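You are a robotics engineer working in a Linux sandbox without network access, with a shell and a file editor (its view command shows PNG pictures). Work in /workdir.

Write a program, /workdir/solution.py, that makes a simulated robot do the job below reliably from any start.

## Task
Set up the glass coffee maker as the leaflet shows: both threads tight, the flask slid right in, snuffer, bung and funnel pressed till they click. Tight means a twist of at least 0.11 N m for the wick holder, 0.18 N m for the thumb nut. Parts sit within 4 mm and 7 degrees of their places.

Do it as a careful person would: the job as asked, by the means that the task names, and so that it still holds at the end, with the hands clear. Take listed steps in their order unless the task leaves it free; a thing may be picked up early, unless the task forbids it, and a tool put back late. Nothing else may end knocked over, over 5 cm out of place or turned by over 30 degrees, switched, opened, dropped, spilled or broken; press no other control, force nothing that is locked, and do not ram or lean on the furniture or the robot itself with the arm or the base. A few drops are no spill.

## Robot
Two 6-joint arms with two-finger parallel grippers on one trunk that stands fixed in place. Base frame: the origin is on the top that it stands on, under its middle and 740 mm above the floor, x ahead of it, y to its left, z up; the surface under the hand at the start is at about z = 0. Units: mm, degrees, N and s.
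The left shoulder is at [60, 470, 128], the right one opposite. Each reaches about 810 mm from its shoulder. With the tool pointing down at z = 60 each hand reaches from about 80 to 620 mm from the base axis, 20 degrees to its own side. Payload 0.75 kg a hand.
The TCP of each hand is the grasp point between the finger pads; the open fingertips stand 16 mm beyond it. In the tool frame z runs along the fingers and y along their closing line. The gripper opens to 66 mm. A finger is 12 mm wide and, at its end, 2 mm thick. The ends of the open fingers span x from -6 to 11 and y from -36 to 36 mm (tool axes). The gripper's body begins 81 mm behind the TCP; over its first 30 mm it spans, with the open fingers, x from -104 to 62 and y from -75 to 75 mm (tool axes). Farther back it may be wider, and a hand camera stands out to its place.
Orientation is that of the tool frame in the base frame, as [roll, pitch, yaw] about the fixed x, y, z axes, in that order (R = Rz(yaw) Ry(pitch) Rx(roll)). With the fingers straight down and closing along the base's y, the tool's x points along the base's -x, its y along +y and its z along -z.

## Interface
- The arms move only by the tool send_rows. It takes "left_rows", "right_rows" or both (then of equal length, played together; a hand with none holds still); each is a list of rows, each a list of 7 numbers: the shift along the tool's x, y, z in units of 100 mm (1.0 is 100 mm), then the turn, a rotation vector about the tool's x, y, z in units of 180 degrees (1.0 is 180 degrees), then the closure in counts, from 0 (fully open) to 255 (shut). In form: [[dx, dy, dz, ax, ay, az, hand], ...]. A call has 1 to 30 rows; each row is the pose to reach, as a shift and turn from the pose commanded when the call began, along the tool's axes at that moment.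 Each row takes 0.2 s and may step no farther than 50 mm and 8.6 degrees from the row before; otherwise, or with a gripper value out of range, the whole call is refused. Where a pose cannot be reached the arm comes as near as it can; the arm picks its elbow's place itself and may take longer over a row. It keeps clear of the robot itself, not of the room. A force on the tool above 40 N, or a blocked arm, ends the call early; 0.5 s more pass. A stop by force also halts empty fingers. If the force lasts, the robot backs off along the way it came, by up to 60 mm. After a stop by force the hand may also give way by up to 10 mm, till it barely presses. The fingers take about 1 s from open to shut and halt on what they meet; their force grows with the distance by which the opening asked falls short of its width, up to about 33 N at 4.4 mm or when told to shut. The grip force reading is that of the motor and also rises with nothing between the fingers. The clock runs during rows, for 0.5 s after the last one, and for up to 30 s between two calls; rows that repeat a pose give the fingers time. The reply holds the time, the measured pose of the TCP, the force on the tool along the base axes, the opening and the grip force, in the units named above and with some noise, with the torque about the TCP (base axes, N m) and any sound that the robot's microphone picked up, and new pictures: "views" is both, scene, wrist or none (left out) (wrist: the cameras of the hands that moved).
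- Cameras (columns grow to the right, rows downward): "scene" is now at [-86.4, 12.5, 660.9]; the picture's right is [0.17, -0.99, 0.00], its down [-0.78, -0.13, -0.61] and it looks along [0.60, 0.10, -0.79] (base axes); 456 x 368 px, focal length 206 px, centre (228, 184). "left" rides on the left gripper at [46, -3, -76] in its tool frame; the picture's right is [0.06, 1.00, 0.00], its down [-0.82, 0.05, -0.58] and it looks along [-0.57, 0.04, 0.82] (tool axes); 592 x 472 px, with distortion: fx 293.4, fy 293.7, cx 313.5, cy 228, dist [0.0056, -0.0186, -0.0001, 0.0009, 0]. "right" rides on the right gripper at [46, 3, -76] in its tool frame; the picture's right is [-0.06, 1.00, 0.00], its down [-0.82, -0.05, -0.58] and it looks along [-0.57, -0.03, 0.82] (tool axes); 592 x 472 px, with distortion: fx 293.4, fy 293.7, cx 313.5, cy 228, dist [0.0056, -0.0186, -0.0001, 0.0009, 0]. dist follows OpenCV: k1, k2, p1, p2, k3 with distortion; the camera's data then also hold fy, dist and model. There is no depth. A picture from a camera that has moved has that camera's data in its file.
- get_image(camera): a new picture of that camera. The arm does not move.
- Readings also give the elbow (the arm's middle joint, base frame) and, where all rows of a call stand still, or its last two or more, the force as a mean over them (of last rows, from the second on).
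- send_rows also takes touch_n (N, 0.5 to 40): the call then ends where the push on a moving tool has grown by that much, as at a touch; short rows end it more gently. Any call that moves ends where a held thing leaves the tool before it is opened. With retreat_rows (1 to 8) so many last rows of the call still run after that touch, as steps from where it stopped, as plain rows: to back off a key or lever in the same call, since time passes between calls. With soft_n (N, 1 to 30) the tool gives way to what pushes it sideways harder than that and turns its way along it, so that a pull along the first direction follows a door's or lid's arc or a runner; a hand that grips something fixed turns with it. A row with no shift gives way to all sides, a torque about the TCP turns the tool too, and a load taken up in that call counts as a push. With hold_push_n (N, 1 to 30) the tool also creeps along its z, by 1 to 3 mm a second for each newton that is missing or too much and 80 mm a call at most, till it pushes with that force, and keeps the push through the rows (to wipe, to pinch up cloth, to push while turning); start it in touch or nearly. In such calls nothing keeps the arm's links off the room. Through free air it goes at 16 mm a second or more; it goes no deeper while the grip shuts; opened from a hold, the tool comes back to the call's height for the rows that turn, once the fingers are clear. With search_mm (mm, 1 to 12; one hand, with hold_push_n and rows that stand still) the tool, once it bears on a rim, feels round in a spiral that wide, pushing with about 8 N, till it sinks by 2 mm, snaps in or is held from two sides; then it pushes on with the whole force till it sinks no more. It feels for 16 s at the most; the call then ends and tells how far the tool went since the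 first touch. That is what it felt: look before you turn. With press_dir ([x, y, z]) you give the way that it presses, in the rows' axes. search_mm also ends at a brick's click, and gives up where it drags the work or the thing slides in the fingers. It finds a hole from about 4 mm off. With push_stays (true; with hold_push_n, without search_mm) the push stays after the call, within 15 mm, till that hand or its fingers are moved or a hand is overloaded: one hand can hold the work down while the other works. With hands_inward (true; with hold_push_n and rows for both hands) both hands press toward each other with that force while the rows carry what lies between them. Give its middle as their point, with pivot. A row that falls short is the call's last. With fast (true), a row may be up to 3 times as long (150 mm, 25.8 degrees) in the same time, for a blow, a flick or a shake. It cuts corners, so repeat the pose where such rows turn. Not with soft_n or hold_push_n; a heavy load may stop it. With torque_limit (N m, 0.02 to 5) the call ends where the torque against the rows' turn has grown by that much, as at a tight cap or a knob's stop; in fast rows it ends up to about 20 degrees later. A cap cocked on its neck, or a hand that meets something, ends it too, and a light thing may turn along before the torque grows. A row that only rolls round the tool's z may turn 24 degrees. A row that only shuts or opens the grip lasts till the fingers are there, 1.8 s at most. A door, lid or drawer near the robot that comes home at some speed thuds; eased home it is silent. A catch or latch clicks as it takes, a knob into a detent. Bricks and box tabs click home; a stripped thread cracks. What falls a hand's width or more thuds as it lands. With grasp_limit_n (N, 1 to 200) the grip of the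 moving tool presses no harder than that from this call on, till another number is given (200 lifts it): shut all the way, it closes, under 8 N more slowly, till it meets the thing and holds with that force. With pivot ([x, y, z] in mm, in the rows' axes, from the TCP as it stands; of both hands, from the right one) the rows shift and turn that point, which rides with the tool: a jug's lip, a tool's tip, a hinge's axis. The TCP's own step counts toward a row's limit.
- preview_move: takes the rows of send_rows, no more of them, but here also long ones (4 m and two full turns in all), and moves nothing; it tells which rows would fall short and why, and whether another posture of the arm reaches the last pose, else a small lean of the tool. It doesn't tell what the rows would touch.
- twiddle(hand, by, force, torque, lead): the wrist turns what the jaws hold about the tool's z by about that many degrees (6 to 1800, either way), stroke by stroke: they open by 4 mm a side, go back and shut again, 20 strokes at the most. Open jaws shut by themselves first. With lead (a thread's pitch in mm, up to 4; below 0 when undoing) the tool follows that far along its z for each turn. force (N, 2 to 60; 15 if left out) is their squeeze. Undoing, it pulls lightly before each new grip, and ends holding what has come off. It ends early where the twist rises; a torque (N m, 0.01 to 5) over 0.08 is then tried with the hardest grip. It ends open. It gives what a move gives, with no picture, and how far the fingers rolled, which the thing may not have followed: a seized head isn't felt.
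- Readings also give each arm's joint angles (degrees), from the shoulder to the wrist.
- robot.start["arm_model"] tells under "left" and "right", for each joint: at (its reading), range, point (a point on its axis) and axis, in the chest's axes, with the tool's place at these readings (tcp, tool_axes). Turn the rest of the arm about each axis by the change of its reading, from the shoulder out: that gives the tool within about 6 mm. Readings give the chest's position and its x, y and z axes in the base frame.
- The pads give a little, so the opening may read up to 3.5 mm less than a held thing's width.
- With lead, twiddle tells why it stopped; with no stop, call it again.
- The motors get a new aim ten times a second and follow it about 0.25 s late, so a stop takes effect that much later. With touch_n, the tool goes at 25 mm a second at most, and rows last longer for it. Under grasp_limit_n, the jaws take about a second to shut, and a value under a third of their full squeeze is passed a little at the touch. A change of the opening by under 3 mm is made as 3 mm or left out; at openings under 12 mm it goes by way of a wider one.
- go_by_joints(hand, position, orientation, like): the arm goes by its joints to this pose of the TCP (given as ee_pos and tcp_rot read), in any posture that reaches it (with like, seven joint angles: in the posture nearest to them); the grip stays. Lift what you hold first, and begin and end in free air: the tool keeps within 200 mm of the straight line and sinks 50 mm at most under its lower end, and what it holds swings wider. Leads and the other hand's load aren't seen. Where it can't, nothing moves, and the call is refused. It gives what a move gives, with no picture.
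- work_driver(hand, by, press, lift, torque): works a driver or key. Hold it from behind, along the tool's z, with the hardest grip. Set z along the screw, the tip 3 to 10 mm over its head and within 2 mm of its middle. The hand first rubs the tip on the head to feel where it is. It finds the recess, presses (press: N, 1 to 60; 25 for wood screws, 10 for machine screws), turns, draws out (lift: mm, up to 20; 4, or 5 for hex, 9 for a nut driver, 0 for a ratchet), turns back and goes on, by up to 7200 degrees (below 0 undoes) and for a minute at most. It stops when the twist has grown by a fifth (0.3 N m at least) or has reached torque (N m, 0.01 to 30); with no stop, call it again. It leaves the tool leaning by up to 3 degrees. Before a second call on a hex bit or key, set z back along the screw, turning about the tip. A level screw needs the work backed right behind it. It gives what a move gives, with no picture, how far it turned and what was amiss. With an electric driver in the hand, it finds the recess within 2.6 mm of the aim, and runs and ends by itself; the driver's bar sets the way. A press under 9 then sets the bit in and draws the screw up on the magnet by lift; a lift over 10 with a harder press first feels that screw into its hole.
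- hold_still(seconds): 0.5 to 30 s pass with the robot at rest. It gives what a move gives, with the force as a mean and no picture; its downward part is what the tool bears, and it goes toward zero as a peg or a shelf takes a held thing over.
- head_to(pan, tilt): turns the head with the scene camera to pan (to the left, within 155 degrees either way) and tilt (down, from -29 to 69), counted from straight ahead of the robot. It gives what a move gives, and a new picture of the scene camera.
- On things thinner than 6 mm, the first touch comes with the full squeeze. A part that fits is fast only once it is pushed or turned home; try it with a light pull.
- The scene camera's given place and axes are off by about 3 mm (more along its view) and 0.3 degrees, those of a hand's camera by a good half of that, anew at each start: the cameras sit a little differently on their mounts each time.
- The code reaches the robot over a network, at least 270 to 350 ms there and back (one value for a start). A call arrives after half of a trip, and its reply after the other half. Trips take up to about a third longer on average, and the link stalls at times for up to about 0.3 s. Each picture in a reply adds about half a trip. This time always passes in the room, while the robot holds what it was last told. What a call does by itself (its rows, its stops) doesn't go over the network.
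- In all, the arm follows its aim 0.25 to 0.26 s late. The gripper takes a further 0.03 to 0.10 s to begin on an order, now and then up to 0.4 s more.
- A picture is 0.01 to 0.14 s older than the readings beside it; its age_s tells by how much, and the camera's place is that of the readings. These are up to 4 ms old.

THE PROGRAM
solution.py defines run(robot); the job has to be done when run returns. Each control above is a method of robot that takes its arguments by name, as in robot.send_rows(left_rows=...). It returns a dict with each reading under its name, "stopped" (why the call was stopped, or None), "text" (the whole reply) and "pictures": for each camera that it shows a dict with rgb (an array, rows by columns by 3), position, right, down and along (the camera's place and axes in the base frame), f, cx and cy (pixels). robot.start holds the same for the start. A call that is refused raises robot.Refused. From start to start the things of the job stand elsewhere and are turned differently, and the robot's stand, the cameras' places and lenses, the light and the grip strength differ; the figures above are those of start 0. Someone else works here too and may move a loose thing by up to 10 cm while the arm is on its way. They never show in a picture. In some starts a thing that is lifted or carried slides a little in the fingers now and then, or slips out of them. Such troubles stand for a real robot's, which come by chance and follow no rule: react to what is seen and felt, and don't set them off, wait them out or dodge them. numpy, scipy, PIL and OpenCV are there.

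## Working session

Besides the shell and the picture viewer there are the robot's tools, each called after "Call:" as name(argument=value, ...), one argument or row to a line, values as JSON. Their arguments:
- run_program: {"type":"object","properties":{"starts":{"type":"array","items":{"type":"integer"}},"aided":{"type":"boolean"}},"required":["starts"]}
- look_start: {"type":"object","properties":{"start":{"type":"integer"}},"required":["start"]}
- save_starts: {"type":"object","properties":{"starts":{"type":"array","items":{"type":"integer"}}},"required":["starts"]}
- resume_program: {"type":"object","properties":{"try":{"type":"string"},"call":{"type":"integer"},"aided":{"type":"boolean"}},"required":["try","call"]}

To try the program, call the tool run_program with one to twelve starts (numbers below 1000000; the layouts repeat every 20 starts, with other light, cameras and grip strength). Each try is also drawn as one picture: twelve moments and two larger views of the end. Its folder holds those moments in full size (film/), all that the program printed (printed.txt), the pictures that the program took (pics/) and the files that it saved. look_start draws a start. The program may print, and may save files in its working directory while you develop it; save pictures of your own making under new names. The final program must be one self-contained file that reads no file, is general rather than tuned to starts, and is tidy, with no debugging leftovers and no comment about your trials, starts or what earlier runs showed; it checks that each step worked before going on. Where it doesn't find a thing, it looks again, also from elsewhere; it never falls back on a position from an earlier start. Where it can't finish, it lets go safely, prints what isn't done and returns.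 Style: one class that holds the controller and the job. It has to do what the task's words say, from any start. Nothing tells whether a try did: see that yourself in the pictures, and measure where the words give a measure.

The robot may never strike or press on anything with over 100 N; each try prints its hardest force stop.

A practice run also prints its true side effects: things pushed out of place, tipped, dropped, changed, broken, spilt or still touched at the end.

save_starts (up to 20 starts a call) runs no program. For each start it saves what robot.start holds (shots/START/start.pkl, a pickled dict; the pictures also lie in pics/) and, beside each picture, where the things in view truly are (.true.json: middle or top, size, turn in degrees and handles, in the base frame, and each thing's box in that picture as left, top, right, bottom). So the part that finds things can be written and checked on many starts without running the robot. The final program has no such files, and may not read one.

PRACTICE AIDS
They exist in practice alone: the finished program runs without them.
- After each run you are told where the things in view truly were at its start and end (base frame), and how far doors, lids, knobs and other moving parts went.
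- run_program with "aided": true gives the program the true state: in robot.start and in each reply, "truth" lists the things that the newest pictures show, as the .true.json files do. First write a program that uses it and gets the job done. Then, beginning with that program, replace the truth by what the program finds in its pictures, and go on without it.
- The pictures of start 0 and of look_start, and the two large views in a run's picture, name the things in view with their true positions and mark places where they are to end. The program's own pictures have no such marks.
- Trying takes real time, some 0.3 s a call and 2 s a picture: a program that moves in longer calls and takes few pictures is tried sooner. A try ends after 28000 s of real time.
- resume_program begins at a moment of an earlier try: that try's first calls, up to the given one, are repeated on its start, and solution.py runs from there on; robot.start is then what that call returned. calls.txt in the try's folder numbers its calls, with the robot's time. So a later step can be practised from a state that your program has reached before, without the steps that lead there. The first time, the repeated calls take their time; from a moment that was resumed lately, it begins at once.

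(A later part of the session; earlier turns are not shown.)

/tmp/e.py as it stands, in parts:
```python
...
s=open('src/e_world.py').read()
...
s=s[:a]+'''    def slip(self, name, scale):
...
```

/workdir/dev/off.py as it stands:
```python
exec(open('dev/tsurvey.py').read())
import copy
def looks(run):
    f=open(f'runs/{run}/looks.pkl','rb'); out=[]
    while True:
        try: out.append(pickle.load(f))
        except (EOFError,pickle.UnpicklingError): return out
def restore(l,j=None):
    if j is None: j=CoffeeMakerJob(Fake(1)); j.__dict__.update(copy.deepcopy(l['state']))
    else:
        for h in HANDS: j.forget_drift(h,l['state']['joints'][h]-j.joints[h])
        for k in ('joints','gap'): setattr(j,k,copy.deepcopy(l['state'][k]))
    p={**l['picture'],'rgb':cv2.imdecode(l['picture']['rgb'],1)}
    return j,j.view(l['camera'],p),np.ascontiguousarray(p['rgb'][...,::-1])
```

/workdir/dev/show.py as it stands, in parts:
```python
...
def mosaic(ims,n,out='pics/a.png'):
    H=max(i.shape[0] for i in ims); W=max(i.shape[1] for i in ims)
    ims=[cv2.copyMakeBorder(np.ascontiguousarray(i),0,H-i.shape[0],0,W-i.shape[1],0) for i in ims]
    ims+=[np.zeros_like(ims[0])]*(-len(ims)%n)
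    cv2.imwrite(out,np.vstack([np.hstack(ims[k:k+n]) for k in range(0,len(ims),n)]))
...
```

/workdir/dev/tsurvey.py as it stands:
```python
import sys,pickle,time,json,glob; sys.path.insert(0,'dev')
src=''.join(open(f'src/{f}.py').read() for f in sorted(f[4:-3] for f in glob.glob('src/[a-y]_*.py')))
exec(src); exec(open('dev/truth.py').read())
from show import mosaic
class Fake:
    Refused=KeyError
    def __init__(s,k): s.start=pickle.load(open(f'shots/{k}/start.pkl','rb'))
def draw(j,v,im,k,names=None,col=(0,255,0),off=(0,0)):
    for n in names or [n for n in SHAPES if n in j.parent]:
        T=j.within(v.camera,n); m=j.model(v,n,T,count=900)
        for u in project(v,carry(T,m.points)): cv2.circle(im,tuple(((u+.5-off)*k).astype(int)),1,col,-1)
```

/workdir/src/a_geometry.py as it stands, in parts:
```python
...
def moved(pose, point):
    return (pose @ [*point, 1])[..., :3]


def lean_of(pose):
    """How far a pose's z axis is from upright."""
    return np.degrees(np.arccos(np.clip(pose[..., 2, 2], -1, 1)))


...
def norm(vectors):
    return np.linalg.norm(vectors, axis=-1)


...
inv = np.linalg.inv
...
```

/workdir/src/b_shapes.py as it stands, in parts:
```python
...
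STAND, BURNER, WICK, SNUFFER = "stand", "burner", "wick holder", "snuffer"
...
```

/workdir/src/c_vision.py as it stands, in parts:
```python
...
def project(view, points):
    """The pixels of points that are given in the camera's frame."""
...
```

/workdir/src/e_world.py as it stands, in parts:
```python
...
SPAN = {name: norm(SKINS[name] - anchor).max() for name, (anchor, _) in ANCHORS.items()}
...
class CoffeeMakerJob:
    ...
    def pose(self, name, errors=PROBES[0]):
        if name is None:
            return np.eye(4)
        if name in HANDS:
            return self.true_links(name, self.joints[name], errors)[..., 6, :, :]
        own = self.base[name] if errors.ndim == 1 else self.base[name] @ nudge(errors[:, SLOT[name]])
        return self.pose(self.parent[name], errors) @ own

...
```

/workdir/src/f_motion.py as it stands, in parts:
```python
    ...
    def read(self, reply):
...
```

Call:
run_program(
  starts=[21,22,23,25,26,28,31,36],
  aided=true,
)

```text
start 21: the program ran to its end; ended at 1502 s after 670 calls; force stops 0; side effects: none; picture: runs/053_start21/film.png
truly, at the start (base frame, mm): coffee maker stand middle [221.0, -12.0, 104.0], turned 94.0 degrees; spirit burner middle [297.0, -221.0, 18.0], turned 106.0 degrees; flask bracket middle [101.0, -177.0, 10.0], turned 104.0 degrees; coffee flask middle [233.0, 204.0, 63.0], turned 69.0 degrees; filter rod middle [100.0, 288.0, 75.0], turned 57.0 degrees; funnel lid middle [243.0, 323.0, 17.0], turned 119.0 degrees; wick holder middle [354.0, 8.0, 14.0], turned 67.0 degrees; snuffer cap middle [257.0, -321.0, 9.0], turned 61.0 degrees; thumb nut middle [168.0, -379.0, 12.0], turned 70.0 degrees; rubber bung middle [351.0, 95.0, 12.0], turned 110.0 degrees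; glass funnel middle [56.0, 221.0, 127.0], turned 57.0 degrees; funnel holder middle [70.0, 248.0, 65.0], turned 57.0 degrees
truly, at the end (base frame, mm): coffee maker stand middle [221.0, -13.0, 104.0], turned 94.0 degrees; spirit burner middle [221.0, 2.0, 24.0], turned 152.0 degrees; flask bracket middle [222.0, -24.0, 184.0], turned 94.0 degrees; coffee flask middle [220.0, -2.0, 135.0], turned 44.0 degrees; filter rod middle [219.0, 7.0, 245.0], turned 123.0 degrees; funnel lid middle [218.0, 12.0, 323.0], turned 105.0 degrees; wick holder middle [221.0, 2.0, 50.0], turned 100.0 degrees; snuffer cap middle [221.0, 2.0, 60.0], turned 173.0 degrees; thumb nut middle [225.0, -70.0, 213.0], turned -84.0 degrees; rubber bung middle [220.0, 2.0, 197.0], turned 137.0 degrees; glass funnel middle [220.0, 3.0, 205.0], turned 179.0 degrees
drops ['burn', 'brac', 'thum', 'bung', 'lid']
[26] install (burner): the burner slipped out of the fingers
burn@11 wick@73 snuf@117 [196] install (bracket): the bracket slipped out of the fingers
brac@178 [272] install (thumb nut): the thumb nut slipped out of the fingers
thum@254 flas@350 [419] install (bung): the bung slipped out of the fingers
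bung@405 funn@472 filt@546 [623] install (lid): the lid slipped out of the fingers
lid@605 The coffee maker is set up.
end t1502 wall 1424 cpu 310

start 22: the program ran to its end; ended at 2572 s after 689 calls; force stops 0; side effects: coffee flask broken; picture: runs/053_start22/film.png
truly, at the start (base frame, mm): coffee maker stand middle [163.0, -26.0, 104.0], turned 71.0 degrees; spirit burner middle [317.0, -198.0, 18.0], turned 99.0 degrees; flask bracket middle [112.0, -303.0, 10.0], turned 91.0 degrees; coffee flask middle [317.0, 217.0, 63.0], turned 73.0 degrees; filter rod middle [150.0, 244.0, 75.0], turned 61.0 degrees; funnel lid middle [323.0, 324.0, 17.0], turned 84.0 degrees; wick holder middle [244.0, -193.0, 14.0], turned 100.0 degrees; snuffer cap middle [251.0, -255.0, 9.0], turned 113.0 degrees; thumb nut middle [290.0, -336.0, 12.0], turned 70.0 degrees; rubber bung middle [328.0, 118.0, 12.0], turned 89.0 degrees; glass funnel middle [111.0, 174.0, 127.0], turned 61.0 degrees; funnel holder middle [122.0, 202.0, 65.0], turned 61.0 degrees
truly, at the end (base frame, mm): coffee maker stand middle [163.0, -26.0, 104.0], turned 71.0 degrees; spirit burner middle [167.0, -11.0, 24.0], turned 89.0 degrees; flask bracket middle [160.0, -36.0, 185.0], turned 71.0 degrees; coffee flask middle [-3146.0, -1235.0, -60679.0], turned 102.0 degrees; filter rod middle [150.0, 244.0, 75.0], turned 61.0 degrees; funnel lid middle [323.0, 324.0, 17.0], turned 84.0 degrees; wick holder middle [167.0, -11.0, 50.0], turned -39.0 degrees; snuffer cap middle [167.0, -11.0, 60.0], turned 95.0 degrees; thumb nut middle [145.0, -80.0, 213.0], turned 13.0 degrees; rubber bung middle [328.0, 118.0, 12.0], turned 89.0 degrees; glass funnel middle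 [111.0, 174.0, 127.0], turned 61.0 degrees
drops ['brac', 'flas', 'bung', 'lid']
burn@11 wick@52 snuf@95 [159] install (bracket): the bracket slipped out of the fingers
brac@143 thum@220 [279] install (flask): the flask slipped out of the fingers
[419] install (flask): the flask is nowhere to be seen
[544] install (flask): the flask is nowhere to be seen
[686] install (flask): the flask is nowhere to be seen
[686] install (flask): no clear way for the right arm
[686] install (flask): no clear way for the right arm
[686] install (flask): no clear way for the right arm
[686] install (flask): no clear way for the right arm
[686] install (flask): no clear way for the right arm
[686] install (flask): no clear way for the right arm
[686] install (flask): no clear way for the right arm
[686] install (flask): no clear way for the right arm
flas@263 [686] retire (right): no clear way for the right arm
[686] retire (right): no clear way for the right arm
[686] retire (right): no clear way for the right arm
[686] retire (right): no clear way for the right arm
[686] retire (right): no clear way for the right arm
[686] retire (right): no clear way for the right arm
[686] retire (right): no clear way for the right arm
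Not done: install (flask), push_in (flask), install (bung), install (funnel), install (filter rod), install (lid)
end t2572 wall 2132 cpu 751

start 23: the program ran to its end; ended at 1552 s after 656 calls; force stops 0; side effects: none; picture: runs/053_start23/film.png
truly, at the start (base frame, mm): coffee maker stand middle [216.0, -45.0, 104.0], turned 115.0 degrees; spirit burner middle [346.0, -193.0, 18.0], turned 116.0 degrees; flask bracket middle [227.0, -281.0, 10.0], turned 87.0 degrees; coffee flask middle [287.0, 195.0, 63.0], turned 103.0 degrees; filter rod middle [69.0, 225.0, 75.0], turned 109.0 degrees; funnel lid middle [219.0, 372.0, 17.0], turned 122.0 degrees; wick holder middle [356.0, -92.0, 14.0], turned 65.0 degrees; snuffer cap middle [292.0, -339.0, 9.0], turned 91.0 degrees; thumb nut middle [304.0, -394.0, 12.0], turned 92.0 degrees; rubber bung middle [348.0, 106.0, 12.0], turned 98.0 degrees; glass funnel middle [96.0, 150.0, 127.0], turned 109.0 degrees
truly, at the end (base frame, mm): coffee maker stand middle [217.0, -45.0, 104.0], turned 114.0 degrees; spirit burner middle [211.0, -31.0, 24.0], turned 159.0 degrees; flask bracket middle [221.0, -55.0, 184.0], turned 114.0 degrees; coffee flask middle [212.0, -34.0, 135.0], turned 6.0 degrees; filter rod middle [210.0, -28.0, 245.0], turned -140.0 degrees; funnel lid middle [209.0, -22.0, 323.0], turned -41.0 degrees; thumb nut middle [240.0, -97.0, 213.0], turned -128.0 degrees; rubber bung middle [211.0, -30.0, 197.0], turned 97.0 degrees; glass funnel middle [211.0, -30.0, 205.0], turned 53.0 degrees
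drops ['wick', 'brac', 'thum', 'bung', 'filt']
burn@11 [81] install (wick holder): the wick holder slid in the fingers and has been put back
[98] install (wick holder): the wick holder slipped out of the fingers
wick@54 snuf@146 brac@198 [275] install (thumb nut): the thumb nut slipped out of the fingers
thum@258 flas@357 bung@415 funn@458 [549] install (filter rod): the filter rod slipped out of the fingers
filt@535 lid@615 The coffee maker is set up.
end t1552 wall 1536 cpu 355

start 25: the program ran to its end; ended at 1500 s after 659 calls; force stops 0; side effects: none; picture: runs/053_start25/film.png
truly, at the start (base frame, mm): coffee maker stand middle [191.0, 31.0, 104.0], turned 77.0 degrees; spirit burner middle [157.0, -135.0, 18.0], turned 64.0 degrees; flask bracket middle [159.0, -255.0, 10.0], turned 65.0 degrees; coffee flask middle [337.0, 207.0, 63.0], turned 99.0 degrees; filter rod middle [172.0, 324.0, 75.0], turned 56.0 degrees; funnel lid middle [336.0, 353.0, 17.0], turned 65.0 degrees; wick holder middle [325.0, -195.0, 14.0], turned 65.0 degrees; snuffer cap middle [363.0, -261.0, 9.0], turned 90.0 degrees; thumb nut middle [235.0, -413.0, 12.0], turned 70.0 degrees; rubber bung middle [308.0, 14.0, 12.0], turned 84.0 degrees; glass funnel middle [127.0, 258.0, 127.0], turned 56.0 degrees; funnel holder middle [141.0, 285.0, 65.0], turned 56.0 degrees
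truly, at the end (base frame, mm): coffee maker stand middle [191.0, 31.0, 104.0], turned 77.0 degrees; spirit burner middle [195.0, 46.0, 24.0], turned -34.0 degrees; flask bracket middle [189.0, 20.0, 184.0], turned 77.0 degrees; coffee flask middle [194.0, 41.0, 135.0], turned 120.0 degrees; filter rod middle [193.0, 50.0, 245.0], turned 85.0 degrees; funnel lid middle [193.0, 54.0, 324.0], turned 129.0 degrees; wick holder middle [195.0, 46.0, 50.0], turned 94.0 degrees; snuffer cap middle [195.0, 46.0, 60.0], turned -171.0 degrees; thumb nut middle [178.0, -25.0, 213.0], turned 34.0 degrees; rubber bung middle [194.0, 45.0, 197.0], turned -154.0 degrees; glass funnel middle [194.0, 46.0, 205.0], turned 146.0 degrees
drops ['burn', 'brac', 'thum', 'filt']
[26] install (burner): the burner slipped out of the fingers
burn@11 wick@84 snuf@128 brac@192 [261] install (thumb nut): the thumb nut slipped out of the fingers
[283] install (thumb nut): the thumb nut slipped out of the fingers
thum@245 flas@361 bung@415 funn@469 [558] install (filter rod): the filter rod slipped out of the fingers
filt@544 lid@618 The coffee maker is set up.
end t1499 wall 1522 cpu 360

start 26: the program ran to its end; ended at 584 s after 195 calls; force stops 0; side effects: none; picture: runs/053_start26/film.png
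truly, at the start (base frame, mm): coffee maker stand middle [156.0, -68.0, 104.0], turned 127.0 degrees; spirit burner middle [260.0, -230.0, 18.0], turned 84.0 degrees; flask bracket middle [167.0, -256.0, 10.0], turned 82.0 degrees; coffee flask middle [197.0, 163.0, 63.0], turned 64.0 degrees; filter rod middle [5.0, 223.0, 75.0], turned 109.0 degrees; funnel lid middle [214.0, 284.0, 17.0], turned 59.0 degrees; wick holder middle [300.0, -105.0, 14.0], turned 100.0 degrees; snuffer cap middle [239.0, -339.0, 9.0], turned 102.0 degrees; thumb nut middle [274.0, -389.0, 12.0], turned 60.0 degrees; rubber bung middle [317.0, -17.0, 12.0], turned 81.0 degrees; glass funnel middle [32.0, 148.0, 127.0], turned 109.0 degrees
truly, at the end (base frame, mm): coffee maker stand middle [156.0, -68.0, 104.0], turned 127.0 degrees; spirit burner middle [146.0, -56.0, 24.0], turned 133.0 degrees; flask bracket middle [167.0, -256.0, 10.0], turned 82.0 degrees; coffee flask middle [197.0, 163.0, 63.0], turned 64.0 degrees; filter rod middle [5.0, 223.0, 75.0], turned 109.0 degrees; funnel lid middle [214.0, 284.0, 17.0], turned 59.0 degrees; wick holder middle [146.0, -56.0, 50.0], turned -171.0 degrees; snuffer cap middle [238.0, -323.0, 9.0], turned 177.0 degrees; thumb nut middle [274.0, -389.0, 12.0], turned 60.0 degrees; rubber bung middle [317.0, -17.0, 12.0], turned 81.0 degrees; glass funnel middle [32.0, 148.0, 127.0], turned 109.0 degrees
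drops ['burn', 'wick', 'snuf', 'brac', 'thum', 'filt']
[26] install (burner): the right arm was stopped: test drop
[28] install (burner): the burner does not show between the fingers
[29] install (burner): the burner slipped out of the fingers
burn@11 [95] install (wick holder): the wick holder slipped out of the fingers
wick@80 [162] install (snuffer): the snuffer slipped out of the fingers
[182] install (snuffer): the snuffer is not where it was
[192] install (snuffer): no clear way for the left arm
[193] install (snuffer): no clear way for the left arm
[193] install (snuffer): no clear way for the left arm
[194] install (snuffer): no clear way for the left arm
[195] install (snuffer): no clear way for the left arm
[195] install (snuffer): no clear way for the left arm
[195] install (snuffer): no clear way for the left arm
[195] install (snuffer): no clear way for the left arm
[195] install (snuffer): no clear way for the left arm
[195] install (snuffer): no clear way for the left arm
snuf@145 Not done: install (snuffer), bring_near (thumb nut), bring_near (bung), bring_near (lid), install (bracket), install (thumb nut), screw (thumb nut), install (flask), push_in (flask), install (bung), install (funnel), install (filter rod), install (lid)
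end t584 wall 661 cpu 192

start 28: the program ran to its end; ended at 1627 s after 709 calls; force stops 0; side effects: none; picture: runs/053_start28/film.png
truly, at the start (base frame, mm): coffee maker stand middle [161.0, -62.0, 104.0], turned 97.0 degrees; spirit burner middle [297.0, -263.0, 18.0], turned 88.0 degrees; flask bracket middle [83.0, -257.0, 10.0], turned 119.0 degrees; coffee flask middle [177.0, 122.0, 63.0], turned 79.0 degrees; filter rod middle [63.0, 293.0, 75.0], turned 90.0 degrees; funnel lid middle [268.0, 313.0, 17.0], turned 114.0 degrees; wick holder middle [230.0, -251.0, 14.0], turned 93.0 degrees; snuffer cap middle [186.0, -210.0, 9.0], turned 109.0 degrees; thumb nut middle [329.0, -404.0, 12.0], turned 73.0 degrees; rubber bung middle [290.0, 71.0, 12.0], turned 97.0 degrees; glass funnel middle [63.0, 213.0, 127.0], turned 90.0 degrees; funnel holder middle [59.0, 243.0, 65.0], turned 90.0 degrees
truly, at the end (base frame, mm): coffee maker stand middle [162.0, -62.0, 104.0], turned 97.0 degrees; spirit burner middle [161.0, -47.0, 24.0], turned 174.0 degrees; flask bracket middle [83.0, -257.0, 10.0], turned 119.0 degrees; coffee flask middle [177.0, 122.0, 63.0], turned 79.0 degrees; filter rod middle [63.0, 293.0, 75.0], turned 90.0 degrees; funnel lid middle [268.0, 313.0, 17.0], turned 114.0 degrees; wick holder middle [161.0, -47.0, 50.0], turned 136.0 degrees; snuffer cap middle [70.0, -19.0, 9.0], turned 84.0 degrees; thumb nut middle [329.0, -404.0, 12.0], turned 73.0 degrees; rubber bung middle [290.0, 71.0, 12.0], turned 97.0 degrees; glass funnel middle [63.0, 213.0, 127.0], turned 90.0 degrees
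drops ['wick', 'snuf', 'brac', 'thum', 'flas', 'bung', 'filt', 'lid']
burn@13 [68] install (wick holder): the wick holder slipped out of the fingers
wick@53 [132] install (snuffer): the snuffer slipped out of the fingers
[263] install (snuffer): the snuffer does not go in
[394] install (snuffer): the snuffer does not go in
[498] install (snuffer): the snuffer does not go in
[669] install (snuffer): the snuffer is not home
[673] install (snuffer): the snuffer is not where it was
[680] install (snuffer): the snuffer is not where it was
[685] install (snuffer): the snuffer is not where it was
[689] install (snuffer): the snuffer is not where it was
[693] install (snuffer): the snuffer is not where it was
[698] install (snuffer): the snuffer is not where it was
[705] install (snuffer): the snuffer is not where it was
snuf@116 Not done: install (snuffer), bring_near (thumb nut), bring_near (bung), bring_near (lid), install (bracket), install (thumb nut), screw (thumb nut), install (flask), push_in (flask), install (bung), install (funnel), install (filter rod), install (lid)
end t1627 wall 1641 cpu 410

start 31: the program ran to its end; ended at 1455 s after 660 calls; force stops 0; side effects: none; picture: runs/053_start31/film.png
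truly, at the start (base frame, mm): coffee maker stand middle [150.0, -14.0, 104.0], turned 68.0 degrees; spirit burner middle [344.0, -192.0, 18.0], turned 89.0 degrees; flask bracket middle [228.0, -227.0, 10.0], turned 90.0 degrees; coffee flask middle [237.0, 208.0, 63.0], turned 114.0 degrees; filter rod middle [21.0, 271.0, 75.0], turned 122.0 degrees; funnel lid middle [177.0, 331.0, 17.0], turned 96.0 degrees; wick holder middle [347.0, -103.0, 14.0], turned 100.0 degrees; snuffer cap middle [366.0, -291.0, 9.0], turned 75.0 degrees; thumb nut middle [363.0, -340.0, 12.0], turned 57.0 degrees; rubber bung middle [331.0, 33.0, 12.0], turned 104.0 degrees; glass funnel middle [64.0, 203.0, 127.0], turned 122.0 degrees; funnel holder middle [45.0, 227.0, 65.0], turned 122.0 degrees
truly, at the end (base frame, mm): coffee maker stand middle [149.0, -15.0, 104.0], turned 68.0 degrees; spirit burner middle [155.0, -1.0, 24.0], turned 80.0 degrees; flask bracket middle [145.0, -25.0, 184.0], turned 68.0 degrees; coffee flask middle [154.0, -5.0, 135.0], turned -8.0 degrees; filter rod middle [156.0, 3.0, 245.0], turned 64.0 degrees; funnel lid middle [158.0, 8.0, 323.0], turned -6.0 degrees; thumb nut middle [128.0, -68.0, 213.0], turned -137.0 degrees; rubber bung middle [155.0, -1.0, 197.0], turned -67.0 degrees; glass funnel middle [155.0, 0.0, 205.0], turned -129.0 degrees
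drops ['burn', 'wick', 'thum', 'flas', 'lid']
[27] install (burner): the burner slipped out of the fingers
burn@11 [105] install (wick holder): the wick holder slipped out of the fingers
wick@88 snuf@159 brac@207 [277] install (thumb nut): the thumb nut slipped out of the fingers
thum@261 [348] install (flask): the flask slipped out of the fingers
flas@332 bung@409 funn@454 filt@537 [611] install (lid): the lid slipped out of the fingers
lid@594 The coffee maker is set up.
end t1455 wall 1405 cpu 318

start 36: the program ran to its end; ended at 349 s after 145 calls; force stops 0; side effects: none; picture: runs/053_start36/film.png
truly, at the start (base frame, mm): coffee maker stand middle [205.0, -32.0, 104.0], turned 96.0 degrees; spirit burner middle [303.0, -201.0, 18.0], turned 97.0 degrees; flask bracket middle [194.0, -228.0, 10.0], turned 59.0 degrees; coffee flask middle [234.0, 165.0, 63.0], turned 91.0 degrees; filter rod middle [100.0, 320.0, 75.0], turned 71.0 degrees; funnel lid middle [276.0, 276.0, 17.0], turned 119.0 degrees; wick holder middle [354.0, -16.0, 14.0], turned 115.0 degrees; snuffer cap middle [283.0, -264.0, 9.0], turned 99.0 degrees; thumb nut middle [387.0, -332.0, 12.0], turned 91.0 degrees; rubber bung middle [359.0, 143.0, 12.0], turned 73.0 degrees; glass funnel middle [74.0, 244.0, 127.0], turned 71.0 degrees; funnel holder middle [80.0, 274.0, 65.0], turned 71.0 degrees
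truly, at the end (base frame, mm): coffee maker stand middle [205.0, -32.0, 104.0], turned 96.0 degrees; spirit burner middle [204.0, -18.0, 24.0], turned -112.0 degrees; flask bracket middle [194.0, -228.0, 10.0], turned 59.0 degrees; coffee flask middle [234.0, 165.0, 63.0], turned 91.0 degrees; filter rod middle [100.0, 320.0, 75.0], turned 71.0 degrees; funnel lid middle [276.0, 276.0, 17.0], turned 119.0 degrees; wick holder middle [204.0, -18.0, 50.0], turned -60.0 degrees; snuffer cap middle [286.0, -208.0, 9.0], turned 120.0 degrees; thumb nut middle [387.0, -332.0, 12.0], turned 91.0 degrees; rubber bung middle [359.0, 143.0, 12.0], turned 73.0 degrees; glass funnel middle [74.0, 244.0, 127.0], turned 71.0 degrees
drops ['burn', 'snuf', 'brac', 'thum', 'filt', 'lid']
[26] install (burner): the burner slipped out of the fingers
burn@11 wick@73 [133] install (snuffer): the snuffer slipped out of the fingers
[142] install (snuffer): no clear way for the left arm
[142] install (snuffer): no clear way for the left arm
[143] install (snuffer): no clear way for the left arm
[143] install (snuffer): no clear way for the left arm
[144] install (snuffer): no clear way for the left arm
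[145] install (snuffer): no clear way for the left arm
[145] install (snuffer): no clear way for the left arm
[145] install (snuffer): no clear way for the left arm
[145] install (snuffer): no clear way for the left arm
[145] install (snuffer): no clear way for the left arm
[145] install (snuffer): no clear way for the left arm
snuf@115 Not done: install (snuffer), bring_near (thumb nut), bring_near (bung), bring_near (lid), install (bracket), install (thumb nut), screw (thumb nut), install (flask), push_in (flask), install (bung), install (funnel), install (filter rod), install (lid)
end t348 wall 383 cpu 82
```

```bash
cd /workdir; python3 - <<'E'
exec(open('dev/off.py').read())
for run,a,b in (('053_start26',158,200),('053_start36',130,150),('053_start28',130,175)):
    print(run)
    for l in looks(run):
        if a<=l['call']<=b:
            d={TN.get(t['name']):t for t in l['truth'] or []}; t=d.get(SNUFFER); s=l['state']
            P=s['base'][SNUFFER]
            print(' ',l['call'],l['camera'],t and (t['centre'],t['tilt'],t['yaw']),'| est',s['parent'][SNUFFER],SNUFFER in s['lost'],P[:3,3].round(),round(float(lean_of(P))))
E
W=170 ./lg 053_start36 133 145 "stand|burner|wick|bracket|thumb|flask|bung|funnel|filter|lid" | head -50
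```

```text
053_start26
  160 right ([237.0, -338.0, 50.0], 1, 103.0) | est right False [-3. -0. 20.] 170
  164 scene ([238.0, -323.0, 9.0], 90, 177.0) | est None True [ 349. -257.    0.] 0
  167 right ([238.0, -323.0, 9.0], 90, 177.0) | est None True [ 349. -257.    0.] 0
  169 right ([238.0, -323.0, 9.0], 90, 177.0) | est None True [ 253. -324.    9.] 89
  173 left ([238.0, -323.0, 9.0], 90, 177.0) | est None True [ 253. -324.    9.] 89
  176 right ([238.0, -323.0, 9.0], 90, 177.0) | est None True [ 253. -324.    9.] 89
  178 right ([238.0, -323.0, 9.0], 90, 177.0) | est None True [ 186. -118.   34.] 158
  182 right ([238.0, -323.0, 9.0], 90, 177.0) | est None False [ 200. -118.   28.] 19
  185 scene ([238.0, -323.0, 9.0], 90, 177.0) | est None True [ 200. -118.   28.] 19
  188 right ([238.0, -323.0, 9.0], 90, 177.0) | est None True [ 200. -118.   28.] 19
  190 right ([238.0, -323.0, 9.0], 90, 177.0) | est None True [ 193. -114.   14.] 163
053_start36
  131 right ([283.0, -262.0, 51.0], 0, 99.0) | est right False [-1. -0. 23.] 170
  135 scene ([286.0, -208.0, 9.0], 90, 120.0) | est None True [304. -88.   0.] 1
  138 right ([286.0, -208.0, 9.0], 90, 120.0) | est None True [304. -88.   0.] 1
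  140 right ([286.0, -208.0, 9.0], 90, 120.0) | est None True [223. -92.  26.] 153
053_start28
  130 right ([187.0, -210.0, 51.0], 0, 109.0) | est right False [-3.  0. 21.] 170
  134 scene ([157.0, -231.0, 9.0], 180, 142.0) | est None True [ 265. -117.    0.] 0
  137 right ([157.0, -231.0, 9.0], 180, 142.0) | est None True [ 265. -117.    0.] 0
  139 right ([157.0, -231.0, 9.0], 180, 142.0) | est None True [ 151. -231.    0.] 0
  142 right ([157.0, -231.0, 9.0], 180, 142.0) | est None False [ 154. -231.    0.] 0
  144 right ([157.0, -231.0, 9.0], 180, 142.0) | est None False [ 154. -231.    0.] 0
  153 right ([157.0, -230.0, 49.0], 180, 143.0) | est right False [ 2.  0. 21.] 170
  156 right ([159.0, -48.0, 95.0], 179, 9.0) | est right False [ 4. -0. 18.] 169
  159 left ([159.0, -47.0, 96.0], 179, 10.0) | est right False [ 4. -0. 18.] 169
  163 right ([159.0, -47.0, 75.0], 179, 10.0) | est right False [ 4.  0. 18.] 169
  164 left ([159.0, -47.0, 75.0], 179, 10.0) | est right False [ 4.  0. 18.] 169
  171 right ([160.0, -45.0, 73.0], 179, 10.0) | est right False [ 4.  0. 18.] 169
  172 left ([160.0, -45.0, 74.0], 179, 10.0) | est right False [ 4. -0. 18.] 169
133 t299 install/fetch r n30 p[302.4 -87.1 122.9] F[-1.4 -3. -0.1] T[-0.03 0.04 -0.03] g0.0
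!!! the snuffer slipped out of the fingers ['step', 'install', 'fetch', 'go_to_best', 'go_to_best', 'follow', 'drive', 'send', 'send', 'send', 'mind_load']
=== install snuffer call 133 t299 wall 299 cpu 55
134 t305 seek/haunts/park r n23 p[ 450.8 -394. 401.9] F[-0.3 0.2 0.3] T[-0.01 0.07 -0.04] g0.0
 went right chart[ 10. 400. 280. 0. 0. 20.] cost 1 cpu 0.1
135 LOOK 36 scene install/seek/haunts
 lost ['snuffer'] found []
136 t311 install/seek/overlook/grip r n1 p[ 451.3 -394.9 401.8] F[-3.2 -0.8 -3.3] T[ 0.01 -0.05 0.01] g65.9
137 t316 seek/overlook/peer r n21 p[ 352.8 -135.3 188.2] F[ 2.2 1.4 -0.2] T[-0.05 0. 0.02] g65.9
 went right chart[ 49. 447. 64. -94. 0. -35.] cost 3 cpu 0.0
138 LOOK 37 right seek/overlook/peer
 snuffer ok n24 fit0.76 ev39 chi0 d294 mv[ 0.3 -0.2 0.7 0.8 0.3 0. ] err[-67. 117.7 9.5] tilt 153.3/90
 lost ['snuffer'] found ['snuffer']
139 t324 seek/overlook/peer r n13 p[ 256. -103. 64.3] F[-1.3 -0.6 -0.4] T[-0.04 -0.03 0. ] g65.9
 went right chart[ 62. 421. -63. -77. 0. -45.] cost 4 cpu 0.0
140 LOOK 38 right seek/overlook/peer
 snuffer ok n69 fit0.80 ev47 chi0 d144 mv[ 0.1 -0. 1.1 0.2 -0.4 -0. ] err[-69.8 117.8 6.8] tilt 152.9/90
 lost ['snuffer'] found ['snuffer']
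 misfit snuffer [ -7.02 74.06 -27.62] lean 152.6 doubt 1.92
141 t337 pick/go_over/park r n24 p[ 453.7 -399.9 405.5] F[4.7 0.1 5.3] T[-0.03 0.08 0.03] g65.9
 went right chart[ 10. 400. 280. 0. 0. 20.] cost 1 cpu 0.0
142 t338 fetch/pick/go_over/grip l n1 p[383.7 415.3 404. ] F[-1.3 2. -2.5] T[-0.03 -0.08 -0.03] g41.9
!!! no clear way for the left arm ['step', 'install', 'fetch', 'pick', 'go_over', 'go_to_best', 'go_to_best']
=== install snuffer call 142 t338 wall 346 cpu 70
 misfit snuffer [ -7.02 74.06 -27.62] lean 152.6 doubt 1.92
!!! no clear way for the left arm ['step', 'install', 'fetch', 'pick', 'go_over', 'go_to_best', 'go_to_best']
=== install snuffer call 142 t338 wall 350 cpu 72
 misfit snuffer [ -7.02 74.06 -27.62] lean 152.6 doubt 1.92
143 t342 fetch/pick/go_over/grip l n1 p[383.9 415.7 404.2] F[-1.2 1.1 0.7] T[-0.03 0.02 -0.04] g29.0
!!! no clear way for the left arm ['step', 'install', 'fetch', 'pick', 'go_over', 'go_to_best', 'go_to_best']
=== install snuffer call 143 t342 wall 356 cpu 73
 misfit snuffer [ -7.02 74.06 -27.62] lean 152.6 doubt 1.92
!!! no clear way for the left arm ['step', 'install', 'fetch', 'pick', 'go_over', 'go_to_best', 'go_to_best']
=== install snuffer call 143 t342 wall 358 cpu 74
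 misfit snuffer [ -7.02 74.06 -27.62] lean 152.6 doubt 1.92
144 t346 fetch/pick/go_over/grip l n1 p[383.6 415.2 404.1] F[-1.9 0.9 -2.2] T[-0.06 -0.08 -0.03] g41.9
!!! no clear way for the left arm ['step', 'install', 'fetch', 'pick', 'go_over', 'go_to_best', 'go_to_best']
=== install snuffer call 144 t346 wall 363 cpu 75
 misfit snuffer [ -7.02 74.06 -27.62] lean 152.6 doubt 1.92
145 t348 fetch/pick/go_over/grip l n1 p[383.8 415.2 404.2] F[-0.5 0.5 0.6] T[ 0.02 0.07 -0.03] g29.0
!!! no clear way for the left arm ['step', 'install', 'fetch', 'pick', 'go_over', 'go_to_best', 'go_to_best']
=== install snuffer call 145 t348 wall 368 cpu 76
 misfit snuffer [ -7.02 74.06 -27.62] lean 152.6 doubt 1.92
!!! no clear way for the left arm ['step', 'install', 'fetch', 'pick', 'go_over', 'go_to_best', 'go_to_best']
=== install snuffer call 145 t348 wall 371 cpu 77
 misfit snuffer [ -7.02 74.06 -27.62] lean 152.6 doubt 1.92
!!! no clear way for the left arm ['step', 'install', 'fetch', 'pick', 'go_over', 'go_to_best', 'go_to_best']
=== install snuffer call 145 t348 wall 374 cpu 79
 misfit snuffer [ -7.02 74.06 -27.62] lean 152.6 doubt 1.92
!!! no clear way for the left arm ['step', 'install', 'fetch', 'pick', 'go_over', 'go_to_best', 'go_to_best']
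```

```bash
cd /workdir && cat dev/v.py dev/t42.py dev/t40.py dev/off.py; cat src/c_vision.py
```

```text
"""v.py NAME RUN:look ... : crop round NAME, plain and with the fitted model (green ok / red not)"""
exec(open('dev/off.py').read())
def nth(run,n,C={}):
    if run not in C: C[run]=looks(run)
    return [l for l in C[run] if l["call"]>=n][0]
def crop(j,v,im,name,size=380,flip=True):
    T=j.within(v.camera,name); px=project(v,carry(T,HULLS[name])); px=np.clip(px,0,[591,471]); c=(px.min(0)+px.max(0))/2; w=int(min(max(np.ptp(px,axis=0).max()*1.25,70),470))
    o=np.clip(c-w/2,0,[im.shape[1]-w,im.shape[0]-w]).astype(int); k=size/w
    a=cv2.resize(im[o[1]:o[1]+w,o[0]:o[0]+w],(size,size),interpolation=cv2.INTER_CUBIC); b=a.copy(); j.last=None; ok=j.sight(v,name); txt=str(ok)
    if j.last:
        f,m=j.last[:2]; P=carry(f.pose,m.points); u=project(v,P); sh=cells_of(v,P)[1]; N=m.normals@f.pose[:3,:3].T; off,con=find_edges(v,u,unit(N[:,:2]),2)
        q=con**2/(con**2+.035**2)/(1+(off/.7)**2); txt+=f' {f.fit:.2f}'
        for p,s,g in zip(u,sh,q): cv2.circle(b,tuple(((p+.5-o)*k).astype(int)),1,(0,int(255*min(1,g*1.5)),int(255*min(1,2-2*g))) if s else (255,0,0),-1)
    if flip and v.camera!=LENS['scene']: a,b=(np.ascontiguousarray(x[::-1,::-1]) for x in (a,b))
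    cv2.putText(b,txt,(4,16),0,.5,(255,255,255),1); return [a,b]
if __name__=='__main__':
    ims=[]; name=None
    for s in sys.argv[1:]:
        if ':' not in s: name=eval(s); continue
        run,ns=s.split(':')
        for n in ns.split(','):
            j,v,im=restore(nth(run.replace('_','_start'),int(n))); ims+=crop(j,v,im,name) if name else [np.ascontiguousarray(im[::-1,::-1] if v.camera!=LENS['scene'] else im)]
    mosaic(ims,4 if name else 3)
exec(open('dev/t28.py').read())
j=load(sys.argv[1],int(sys.argv[2])); name=eval(sys.argv[3]); j.daring=int(sys.argv[4]) if len(sys.argv)>4 else 0
print({n:j.pose(n)[:3,3].round().tolist() for n in THINGS}); print(j.leaflet.round(2), j.table.round())
kinds=grasps_of(name,4 if j.daring else 15); tilts=np.concatenate([[k.tilt]*len(k.poses) for k in kinds]); poses=off_table(j.pose(name)@np.vstack([k.poses for k in kinds]))
for h in HANDS:
    p=j.pickings(h,name,poses); f=j.fittings(h,name,kinds); print(h,'here',chart(j.shoulder[h],j.pose(h)).round(),tight(j,h,j.joints[h]))
    for t in sorted(set(tilts)):
        m=np.flatnonzero(tilts==t); b=m[p[m].argmin()]
        if p[b]<np.inf or f[b]<np.inf: print('  tilt',t,'pick',p[b].round(),(p[m]<np.inf).sum(),'fit',f[b].round(),chart(j.shoulder[h],poses[b]).round(), tight(j,h,j.solve(h,backed(poses[b],70))))
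"""t40.py NAME RUN A B : seek a tumbled part afresh in each look of these calls"""
exec(open('dev/off.py').read())
name=eval(sys.argv[1]); run=sys.argv[2].replace('_','_start'); A,B=map(int,sys.argv[3:5]); truth=None
def mid(n,P): return moved(P,(SKINS[n].min(0)+SKINS[n].max(0))/2*[n in ANGULAR,0,1])
for l in looks(run):
    for t in l['truth'] or []:
        if TN.get(t['name'])==name: truth=t
    if not A<=l['call']<=B: continue
    j,v,im=restore(l); j.lose(name); j.lost={name}; t0=time.time()
    for n in THINGS:
        if n!=name and j.pose(n)[2,3]>-100 and l['camera']!='scene' and cells_of(v,carry(j.within(v.camera,n),HULLS[n]))[1].any(): j.sight(v,n)
    f=[j.judge(v,name,s,2,1,j.neighbours(name,s)) for s in j.seats(name)]
    j.blot(v,filter(j.known,THINGS)); f+=j.candidates(v,name,reach_for(v,name)); f.sort(key=lambda x:-x[0])
    print(l['call'],l['camera'],f"d{norm(j.pose(v.camera)[:3,3]-truth['centre']):.0f} true tilt {truth['tilt']}",' | '.join(f"{s:.0f} {(mid(name,P)-truth['centre']).round().astype(int)} {lean_of(P):.0f}" for s,P in f[:4]),f'{time.time()-t0:.1f}s')
exec(open('dev/tsurvey.py').read())
import copy
def looks(run):
    f=open(f'runs/{run}/looks.pkl','rb'); out=[]
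    while True:
        try: out.append(pickle.load(f))
        except (EOFError,pickle.UnpicklingError): return out
def restore(l,j=None):
    if j is None: j=CoffeeMakerJob(Fake(1)); j.__dict__.update(copy.deepcopy(l['state']))
    else:
        for h in HANDS: j.forget_drift(h,l['state']['joints'][h]-j.joints[h])
        for k in ('joints','gap'): setattr(j,k,copy.deepcopy(l['state'][k]))
    p={**l['picture'],'rgb':cv2.imdecode(l['picture']['rgb'],1)}
    return j,j.view(l['camera'],p),np.ascontiguousarray(p['rgb'][...,::-1])


# --------------------------------------------------------------- pictures

# Colours as logarithms of green, red over green and green over blue, less those of the table's wood.
PAINTS = {
    "table": [(0, 0, 0), (-0.25, 0.02, 0.04)],
    "wood": [(-0.1, 0, -0.02), (-0.45, 0.08, 0.08)],
    "steel": [(0.15, -0.18, -0.36), (-0.25, -0.15, -0.3), (-0.55, -0.04, -0.12)],
    "white": [(0.2, -0.18, -0.33), (-0.1, -0.12, -0.22)],
    "dark": [(-0.65, -0.16, -0.34), (-1.0, -0.12, -0.28), (-0.9, -0.02, -0.08), (-1.4, -0.08, -0.22)],
    "glass": [(-0.22, -0.1, -0.1)],
    "brass": [(-0.45, 0.05, 0.26), (-0.7, 0.1, 0.45), (-0.8, 0.18, 0.55), (-0.15, 0.0, 0.2), (0.3, -0.18, -0.2)],
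    "copper": [(-0.3, 0.22, -0.02), (-0.7, 0.28, 0.08), (-1.0, 0.4, 0.28), (-1.1, 0.25, 0.05)],
    "red": [(-0.5, 0.42, -0.2), (-0.9, 0.55, -0.12), (-1.3, 0.6, -0.1)],
}
PAINT_SPREAD = np.array([0.22, 0.05, 0.1], np.float32)
TO_HUES = np.array([[0, 1, 0], [1, -1, 0], [0, 1, -1]], np.float32)
UNCOVERED = 1e4
FINGERTIP_LINES = [((-1.5, 33, 16), (10.2, 0, 0)), ((-1.5, 33, 16), (-4.3, 0, -25)), ((8.8, 34, 16), (5.9, 7.1, -25))]


def lens_pose(picture):
    pose = shift(picture["position"])
    pose[:3, :3] = Rotation.from_matrix(np.array([picture[axis] for axis in ("right", "down", "along")]).T).as_matrix()
    return pose


def view_of(camera, picture):
    """A picture with its colours and edge directions worked out."""
    sharp = cv2.GaussianBlur(picture["rgb"].astype(np.float32), (0, 0), 0.7)
    tone = np.log(sharp + 25)
    across, down = (cv2.Sobel(tone, cv2.CV_32F, *order) / 8 for order in ((1, 0), (0, 1)))
    grain = np.dstack([(across ** 2 - down ** 2).sum(2), 2 * (across * down).sum(2)])
    grain /= (norm(grain) + 0.03 ** 2)[..., None]
    return SimpleNamespace(
        camera=camera, sharp=sharp, hues=tone @ TO_HUES.T, paints={},
        grain=cv2.GaussianBlur(grain, (0, 0), 0.8).view(np.complex64)[..., 0],
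        focal=np.array([picture["f"], picture.get("fy", picture["f"])]), centre=(picture["cx"], picture["cy"]),
        bend=picture.get("dist", np.zeros(5)), cover=np.full(sharp.shape[:2], UNCOVERED, np.float32), wood=None)


def project(view, points):
    """The pixels of points that are given in the camera's frame."""
    depth = np.maximum(points[..., 2], 1)
    x, y = points[..., 0] / depth, points[..., 1] / depth
    k1, k2, p1, p2, _ = view.bend
    square = np.minimum(x * x + y * y, 2.2)
    swell = 1 + square * (k1 + square * k2) + 2 * (p1 * np.clip(y, -2, 2) + p2 * np.clip(x, -2, 2))
    return np.stack([x * swell + p2 * square, y * swell + p1 * square], -1) * view.focal + view.centre


def cells_of(view, points):
    """Row and column of each point, and whether it shows there, in front of the robot."""
    rows, columns = view.cover.shape
    pixels = np.clip(project(view, points) + 0.5, 0, [columns - 1, rows - 1]).astype(int)
    cells = pixels[..., 1], pixels[..., 0]
    return cells, view.cover[cells] > points[..., 2]


def cover_with(view, pieces, balls, blur):
    """Note at each pixel how near the robot comes, from convex pieces and balls in the camera's frame."""
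    balls = balls[balls[:, 2] > balls[:, 3] + 5]
    ring = np.array(arc(0, 0, 1, 0, 360, 13))
    toward = unit(balls[:, :3])
    right = unit(np.cross(toward, [0, 1, 0.01]))
    hoops = balls[:, None, :3] + balls[:, 3, None, None] * (ring @ np.stack([right, np.cross(toward, right)], 1))
    shapes = [(piece[:, 2].mean() - 4, piece) for piece in pieces if piece[:, 2].max() > 5]
    for depth, corners in sorted(shapes + list(zip(balls[:, 2] - balls[:, 3], hoops)), key=lambda shape: -shape[0]):
        pixels = np.clip(project(view, corners), -9000, 9000).round().astype(np.int32)
        cv2.fillConvexPoly(view.cover, cv2.convexHull(pixels), float(depth))
    view.cover[[0, -1]] = view.cover[:, [0, -1]] = -UNCOVERED
    view.cover = cv2.erode(view.cover, cv2.getStructuringElement(cv2.MORPH_ELLIPSE, (2 * blur + 1,) * 2))


def likeness(view, paint):
    """For each pixel, how sure it is that it shows this paint."""
    if paint not in view.paints:
        scaled = (view.hues - view.wood) / PAINT_SPREAD

        def near(colours):
            return sum(np.exp(-0.5 * cv2.transform((scaled - np.float32(colour) / PAINT_SPREAD) ** 2, np.ones((1, 3))))
                       for colour in colours)
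        own = near(PAINTS[paint])
        view.paints[paint] = own / (own + 0.03 + (paint not in ("table", "wood")) * 2 * near(PAINTS["table"]))
    return view.paints[paint]


def colour_match(view, spots, paints):
    """How well spots in the camera's frame show their paints; those out of sight count for nothing."""
    (rows, columns), shown = cells_of(view, spots)
    total = 0
    for paint in set(paints):
        own = paints == paint
        total = total + ((likeness(view, paint)[rows[..., own], columns[..., own]] - 0.3) * shown[..., own]).sum(-1)
    return total / max(len(paints), 1)


def evidence(view, model, poses):
    """How strongly the picture speaks for each of some poses of a model."""
    across = (poses[:, 0, :3] + 1j * poses[:, 1, :3]) @ model.normals.T
    cells, shown = cells_of(view, carry(poses, model.points))
    edges = (((view.grain[cells] * across.conj() / across).real - 0.2) * shown).sum(-1) / max(len(model.points), 8)
    return 50 * edges + 25 * colour_match(view, carry(poses, model.spots), model.paints)


def search(view, model, prior, spread, random):
    """The pose near a prior that the picture speaks for best, by rounds of trying many and keeping the best."""
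    values, vectors = np.linalg.eigh(spread)
    root = vectors * np.sqrt(np.maximum(values, 0))
    pixels = project(view, carry(prior @ nudge(np.vstack([np.zeros(6), root.T])), model.points))
    sways = np.median(norm(pixels[1:] - pixels[0]), 1)
    tried = np.zeros((1, 6))
    width = 1.3
    while width * norm(sways) > 0.9:
        count = int(np.clip(12 * (width * norm(sways)) ** 1.5, 100, 1500))
        tried = np.vstack([tried, tried[random.integers(len(tried), size=count)]
                           + random.normal(size=(count, 6)) * width])
        scores = evidence(view, model, prior @ nudge(tried @ root.T)) - 0.5 * norm(tried) ** 2
        tried = tried[np.argsort(-scores)[:count // 50 + 2]]
        width *= 0.4
    return prior @ nudge(root @ tried[0])


def find_edges(view, pixels, across, reach):
    """Along the line through each pixel, the offset of the likeliest edge and its contrast."""
    offsets = np.arange(-reach - 1, reach + 1.01, 0.5)
    lines = pixels[:, None] + offsets[:, None] * across[:, None]
    profile = sum(cv2.remap(view.sharp, np.float32(lines + aside * across[:, None, ::-1] * [-1, 1]), None,
                            cv2.INTER_CUBIC, borderMode=cv2.BORDER_REPLICATE) for aside in (-1, 0, 1)) / 3
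    slope = norm(profile[:, 2:] - profile[:, :-2])
    before, at, after = slope[:, :-2], slope[:, 1:-1], slope[:, 2:]
    contrast = at / (profile[:, 2:-2].mean(2) + 25) * (at > before) * (at >= after)
    best = np.arange(len(pixels)), (contrast / (contrast + 0.05) * np.exp(-(offsets[2:-2] / reach) ** 2)).argmax(1)
    refinement = np.clip((before - after)[best] / np.minimum((before - 2 * at + after)[best], -1e-6), -1, 1) / 4
    return offsets[2:-2][best[1]] + refinement, contrast[best]


def snap(view, model, pose, prior, spread):
    """Lay a model's edges onto the picture's; gives the pose, what the picture tells of it and how well it fits."""
    for reach in (4, 3, 2):
        points, normals = carry(pose, model.points), model.normals @ pose[:3, :3].T
        cells, shown = cells_of(view, points)
        across = unit(normals[:, :2])
        offsets, contrast = find_edges(view, project(view, points), across, reach)
        slope = np.c_[model.normals, np.radians(np.cross(model.points, model.normals))]
        slope *= (view.focal[0] / np.maximum(points[:, 2] * norm(normals[:, :2]), 1))[:, None]
        strayed, step = six_of(inv(prior) @ pose), np.zeros(6)
        for _ in range(4):
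            misses = offsets - slope @ step
            fitting = shown * contrast ** 2 / (contrast ** 2 + 0.035 ** 2) / (1 + (misses / (0.35 * reach)) ** 2)
            grasp = slope.T @ (slope * fitting[:, None])
            pull = slope.T @ (fitting * offsets)
            step = spread @ np.linalg.solve(np.eye(6) + grasp @ spread, pull + grasp @ strayed) - strayed
        pose = pose @ nudge(step)
    return SimpleNamespace(pose=pose, weight=grasp, pull=pull - grasp @ step, shown=shown.sum(),
                           fit=fitting.sum() / max(shown.sum(), 1))


def fingertip_model(eye):
    """The outline of the open fingers' ends, as seen from a point."""
    starts, ways = np.moveaxis(np.vstack([FINGERTIP_LINES, np.multiply(FINGERTIP_LINES, [1, -1, 1])]), 1, 0)
    points = (starts + np.linspace(0.1, 0.9, 16)[:, None, None] * ways).reshape(-1, 3)
    return SimpleNamespace(points=points, normals=unit(np.cross(np.tile(ways, (16, 1)), points - eye)),
                           spots=np.zeros((0, 3)), paints=np.array([]))


def plan_points(pitch=5.0):
    """A grid on the table's plane, all round the robot."""
    return np.mgrid[-700:701:pitch, -400:801:pitch, :1].transpose(1, 2, 3, 0)[:, :, 0, [1, 0, 2]]


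def prism(corners, apex=(0, 0, 1e9)):
    """The planes (outward normal, offset) that rise from round some points of the table, straight up or to an apex."""
    corners = cv2.convexHull(np.float32(corners)[:, :2].copy())[:, 0].astype(float)
    corners = np.c_[corners, np.zeros(len(corners))]
    normals = unit(np.cross(np.roll(corners, -1, 0) - corners, apex - corners))
    return np.c_[normals, (normals * corners).sum(1)]


def wedge(hidden, eye, height):
    """The ends and slopes of a ridged thing that hides just these points of the table from an eye."""
    corners, middle = cv2.boxPoints(cv2.minAreaRect(np.float32(hidden[:, :2]))), hidden.mean(0) + height * UP
    walls, sightlines = prism(corners), prism(corners, eye)
    far = (walls[:, :3] @ (middle - eye)).argmax()
    away, ends = walls[far, :3], walls[[far - 1, far - 3], :3]
    ridge = middle - away * beyond(sightlines[[far]], middle) / (away @ sightlines[far, :3])
    foot = hidden[(hidden - middle) @ away < 0]
    return np.vstack([np.c_[ends, (foot @ ends.T).max(0) + 6], sightlines[far],
                      prism(corners, ridge)[far - 2] + [0, 0, 0, 25]])


def beyond(planes, points):
    """How far points lie outside a convex body, from its nearest face or edge."""
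    heights = points @ planes[:, :3].T - planes[:, 3]
    height, cosines = heights.max(-1), (planes[:, :3] @ planes[:, :3].T)[heights.argmax(-1)]
    aside = ((heights - height[..., None] * cosines) / np.sqrt(np.maximum(1 - cosines ** 2, 1e-3))).max(-1)
    return np.where(height > 0, np.hypot(height, aside), height)
```

```bash
cd /workdir && cat > dev/t48.py <<'E'
"""t48.py NAME RUN:call,... : crops round the true place of a part"""
exec(open('dev/off.py').read())
name=eval(sys.argv[1]); ims=[]
for s in sys.argv[2:]:
    run,ns=s.split(':'); L=looks(run.replace('_','_start'))
    for n in ns.split(','):
        truth=None
        for l in L:
            for t in l['truth'] or []:
                if TN.get(t['name'])==name: truth=t
            if l['call']>=int(n): break
        j,v,im=restore(l); c=moved(inv(j.pose(v.camera)),np.array(truth['centre'])); px=project(v,c); w=int(np.clip(2.6*SPAN[name]*v.focal[0]/norm(c)+30,50,400))
        o=np.clip(px-w/2,0,[im.shape[1]-w,im.shape[0]-w]).astype(int); a=cv2.resize(im[o[1]:o[1]+w,o[0]:o[0]+w],(260,260),interpolation=cv2.INTER_CUBIC)
        a=np.ascontiguousarray(a[::-1,::-1]); cv2.putText(a,f"{run}:{n} d{norm(c):.0f} t{truth['tilt']} {px.round().astype(int)}",(2,12),0,.38,(255,255,255),1); ims.append(a)
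mosaic(ims,5)
E
python3 dev/t48.py SNUFFER 053_26:167,169,176 053_36:138,140 053_28:120,122,137,139,142,144,153,159 053_28:130; python3 dev/t40.py SNUFFER 053_26 165 180;  python3 dev/t40.py SNUFFER 053_36 136 142; python3 dev/t40.py SNUFFER 053_28 135 145; grep -n "def mosaic" -A8 dev/*.py | head -12
```

```text
167 right d304 true tilt 90 11 [-21 199   8] 36 | 4 [-90 266  51] 0 | 0 [ 6 -1 -1] 0 | -0 [128 -30   0] 0 3.2s
169 right d156 true tilt 90 21 [-42 191  10] 119 | -0 [-88 266  51] 0 | 0 [ 5  1 -1] 0 | 0 [-41 192   9] 8 5.8s
173 left d601 true tilt 90 4 [-199  486   10] 125 | 4 [-199  486   10] 114 | 4 [-245  537   -2] 60 | 4 [-31 576   7] 103 4.2s
176 right d345 true tilt 90 19 [-47 208   9] 17 | 16 [-43 211  -3] 165 | 13 [-46 208   9] 25 | 0 [-86 260  50] 1 4.5s
178 right d233 true tilt 90 21 [-34 203  33] 19 | 21 [-34 203  33] 162 | 18 [-40 207  15] 150 | 0 [-88 266  51] 0 5.1s
138 right d291 true tilt 90 26 [-68 117   9] 151 | 23 [-59 115  26] 30 | 18 [-66 117  12] 27 | 17 [-66 116  13] 26 4.5s
140 right d177 true tilt 90 21 [-59 117  30] 22 | 20 [-61 117  26] 159 | 20 [-60 117  27] 22 | 19 [-60 117  26] 161 6.6s
137 right d326 true tilt 180 24 [-6  0  0] 0 | 16 [-6  0  0] 90 | 0 [ -1 185  51] 0 | 0 [ 216 -120    0] 0 4.2s
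139 right d160 true tilt 180 17 [-3  0  1] 0 | 0 [ -1 185  51] 0 | 0 [-16 133  10] 5 | 0 [-15 117  10] 22 5.2s
142 right d167 true tilt 180 11 [  1 100  19] 40 | 0 [ -1 185  51] 0 | 0 [-1 99 13] 4 | 0 [ 25 109  10] 19 5.3s
144 right d122 true tilt 180 19 [-3  0  2] 0 | 13 [-4 95 11] 126 | 12 [-7 97 11] 124 | 12 [-5 94 13] 56 4.8s
dev/show.py:2:def mosaic(ims,n,out='pics/a.png'):
dev/show.py-3-    H=max(i.shape[0] for i in ims); W=max(i.shape[1] for i in ims)
dev/show.py-4-    ims=[cv2.copyMakeBorder(np.ascontiguousarray(i),0,H-i.shape[0],0,W-i.shape[1],0) for i in ims]
dev/show.py-5-    ims+=[np.zeros_like(ims[0])]*(-len(ims)%n)
dev/show.py-6-    cv2.imwrite(out,np.vstack([np.hstack(ims[k:k+n]) for k in range(0,len(ims),n)]))
dev/show.py-7-if __name__=='__main__':
dev/show.py-8-    L=pickle.load(open(sys.argv[1]+'/log.pkl','rb')); ims=[]
dev/show.py-9-    for i,r in enumerate(L):
dev/show.py-10-        if r.get('tag') and r['pictures']:
```

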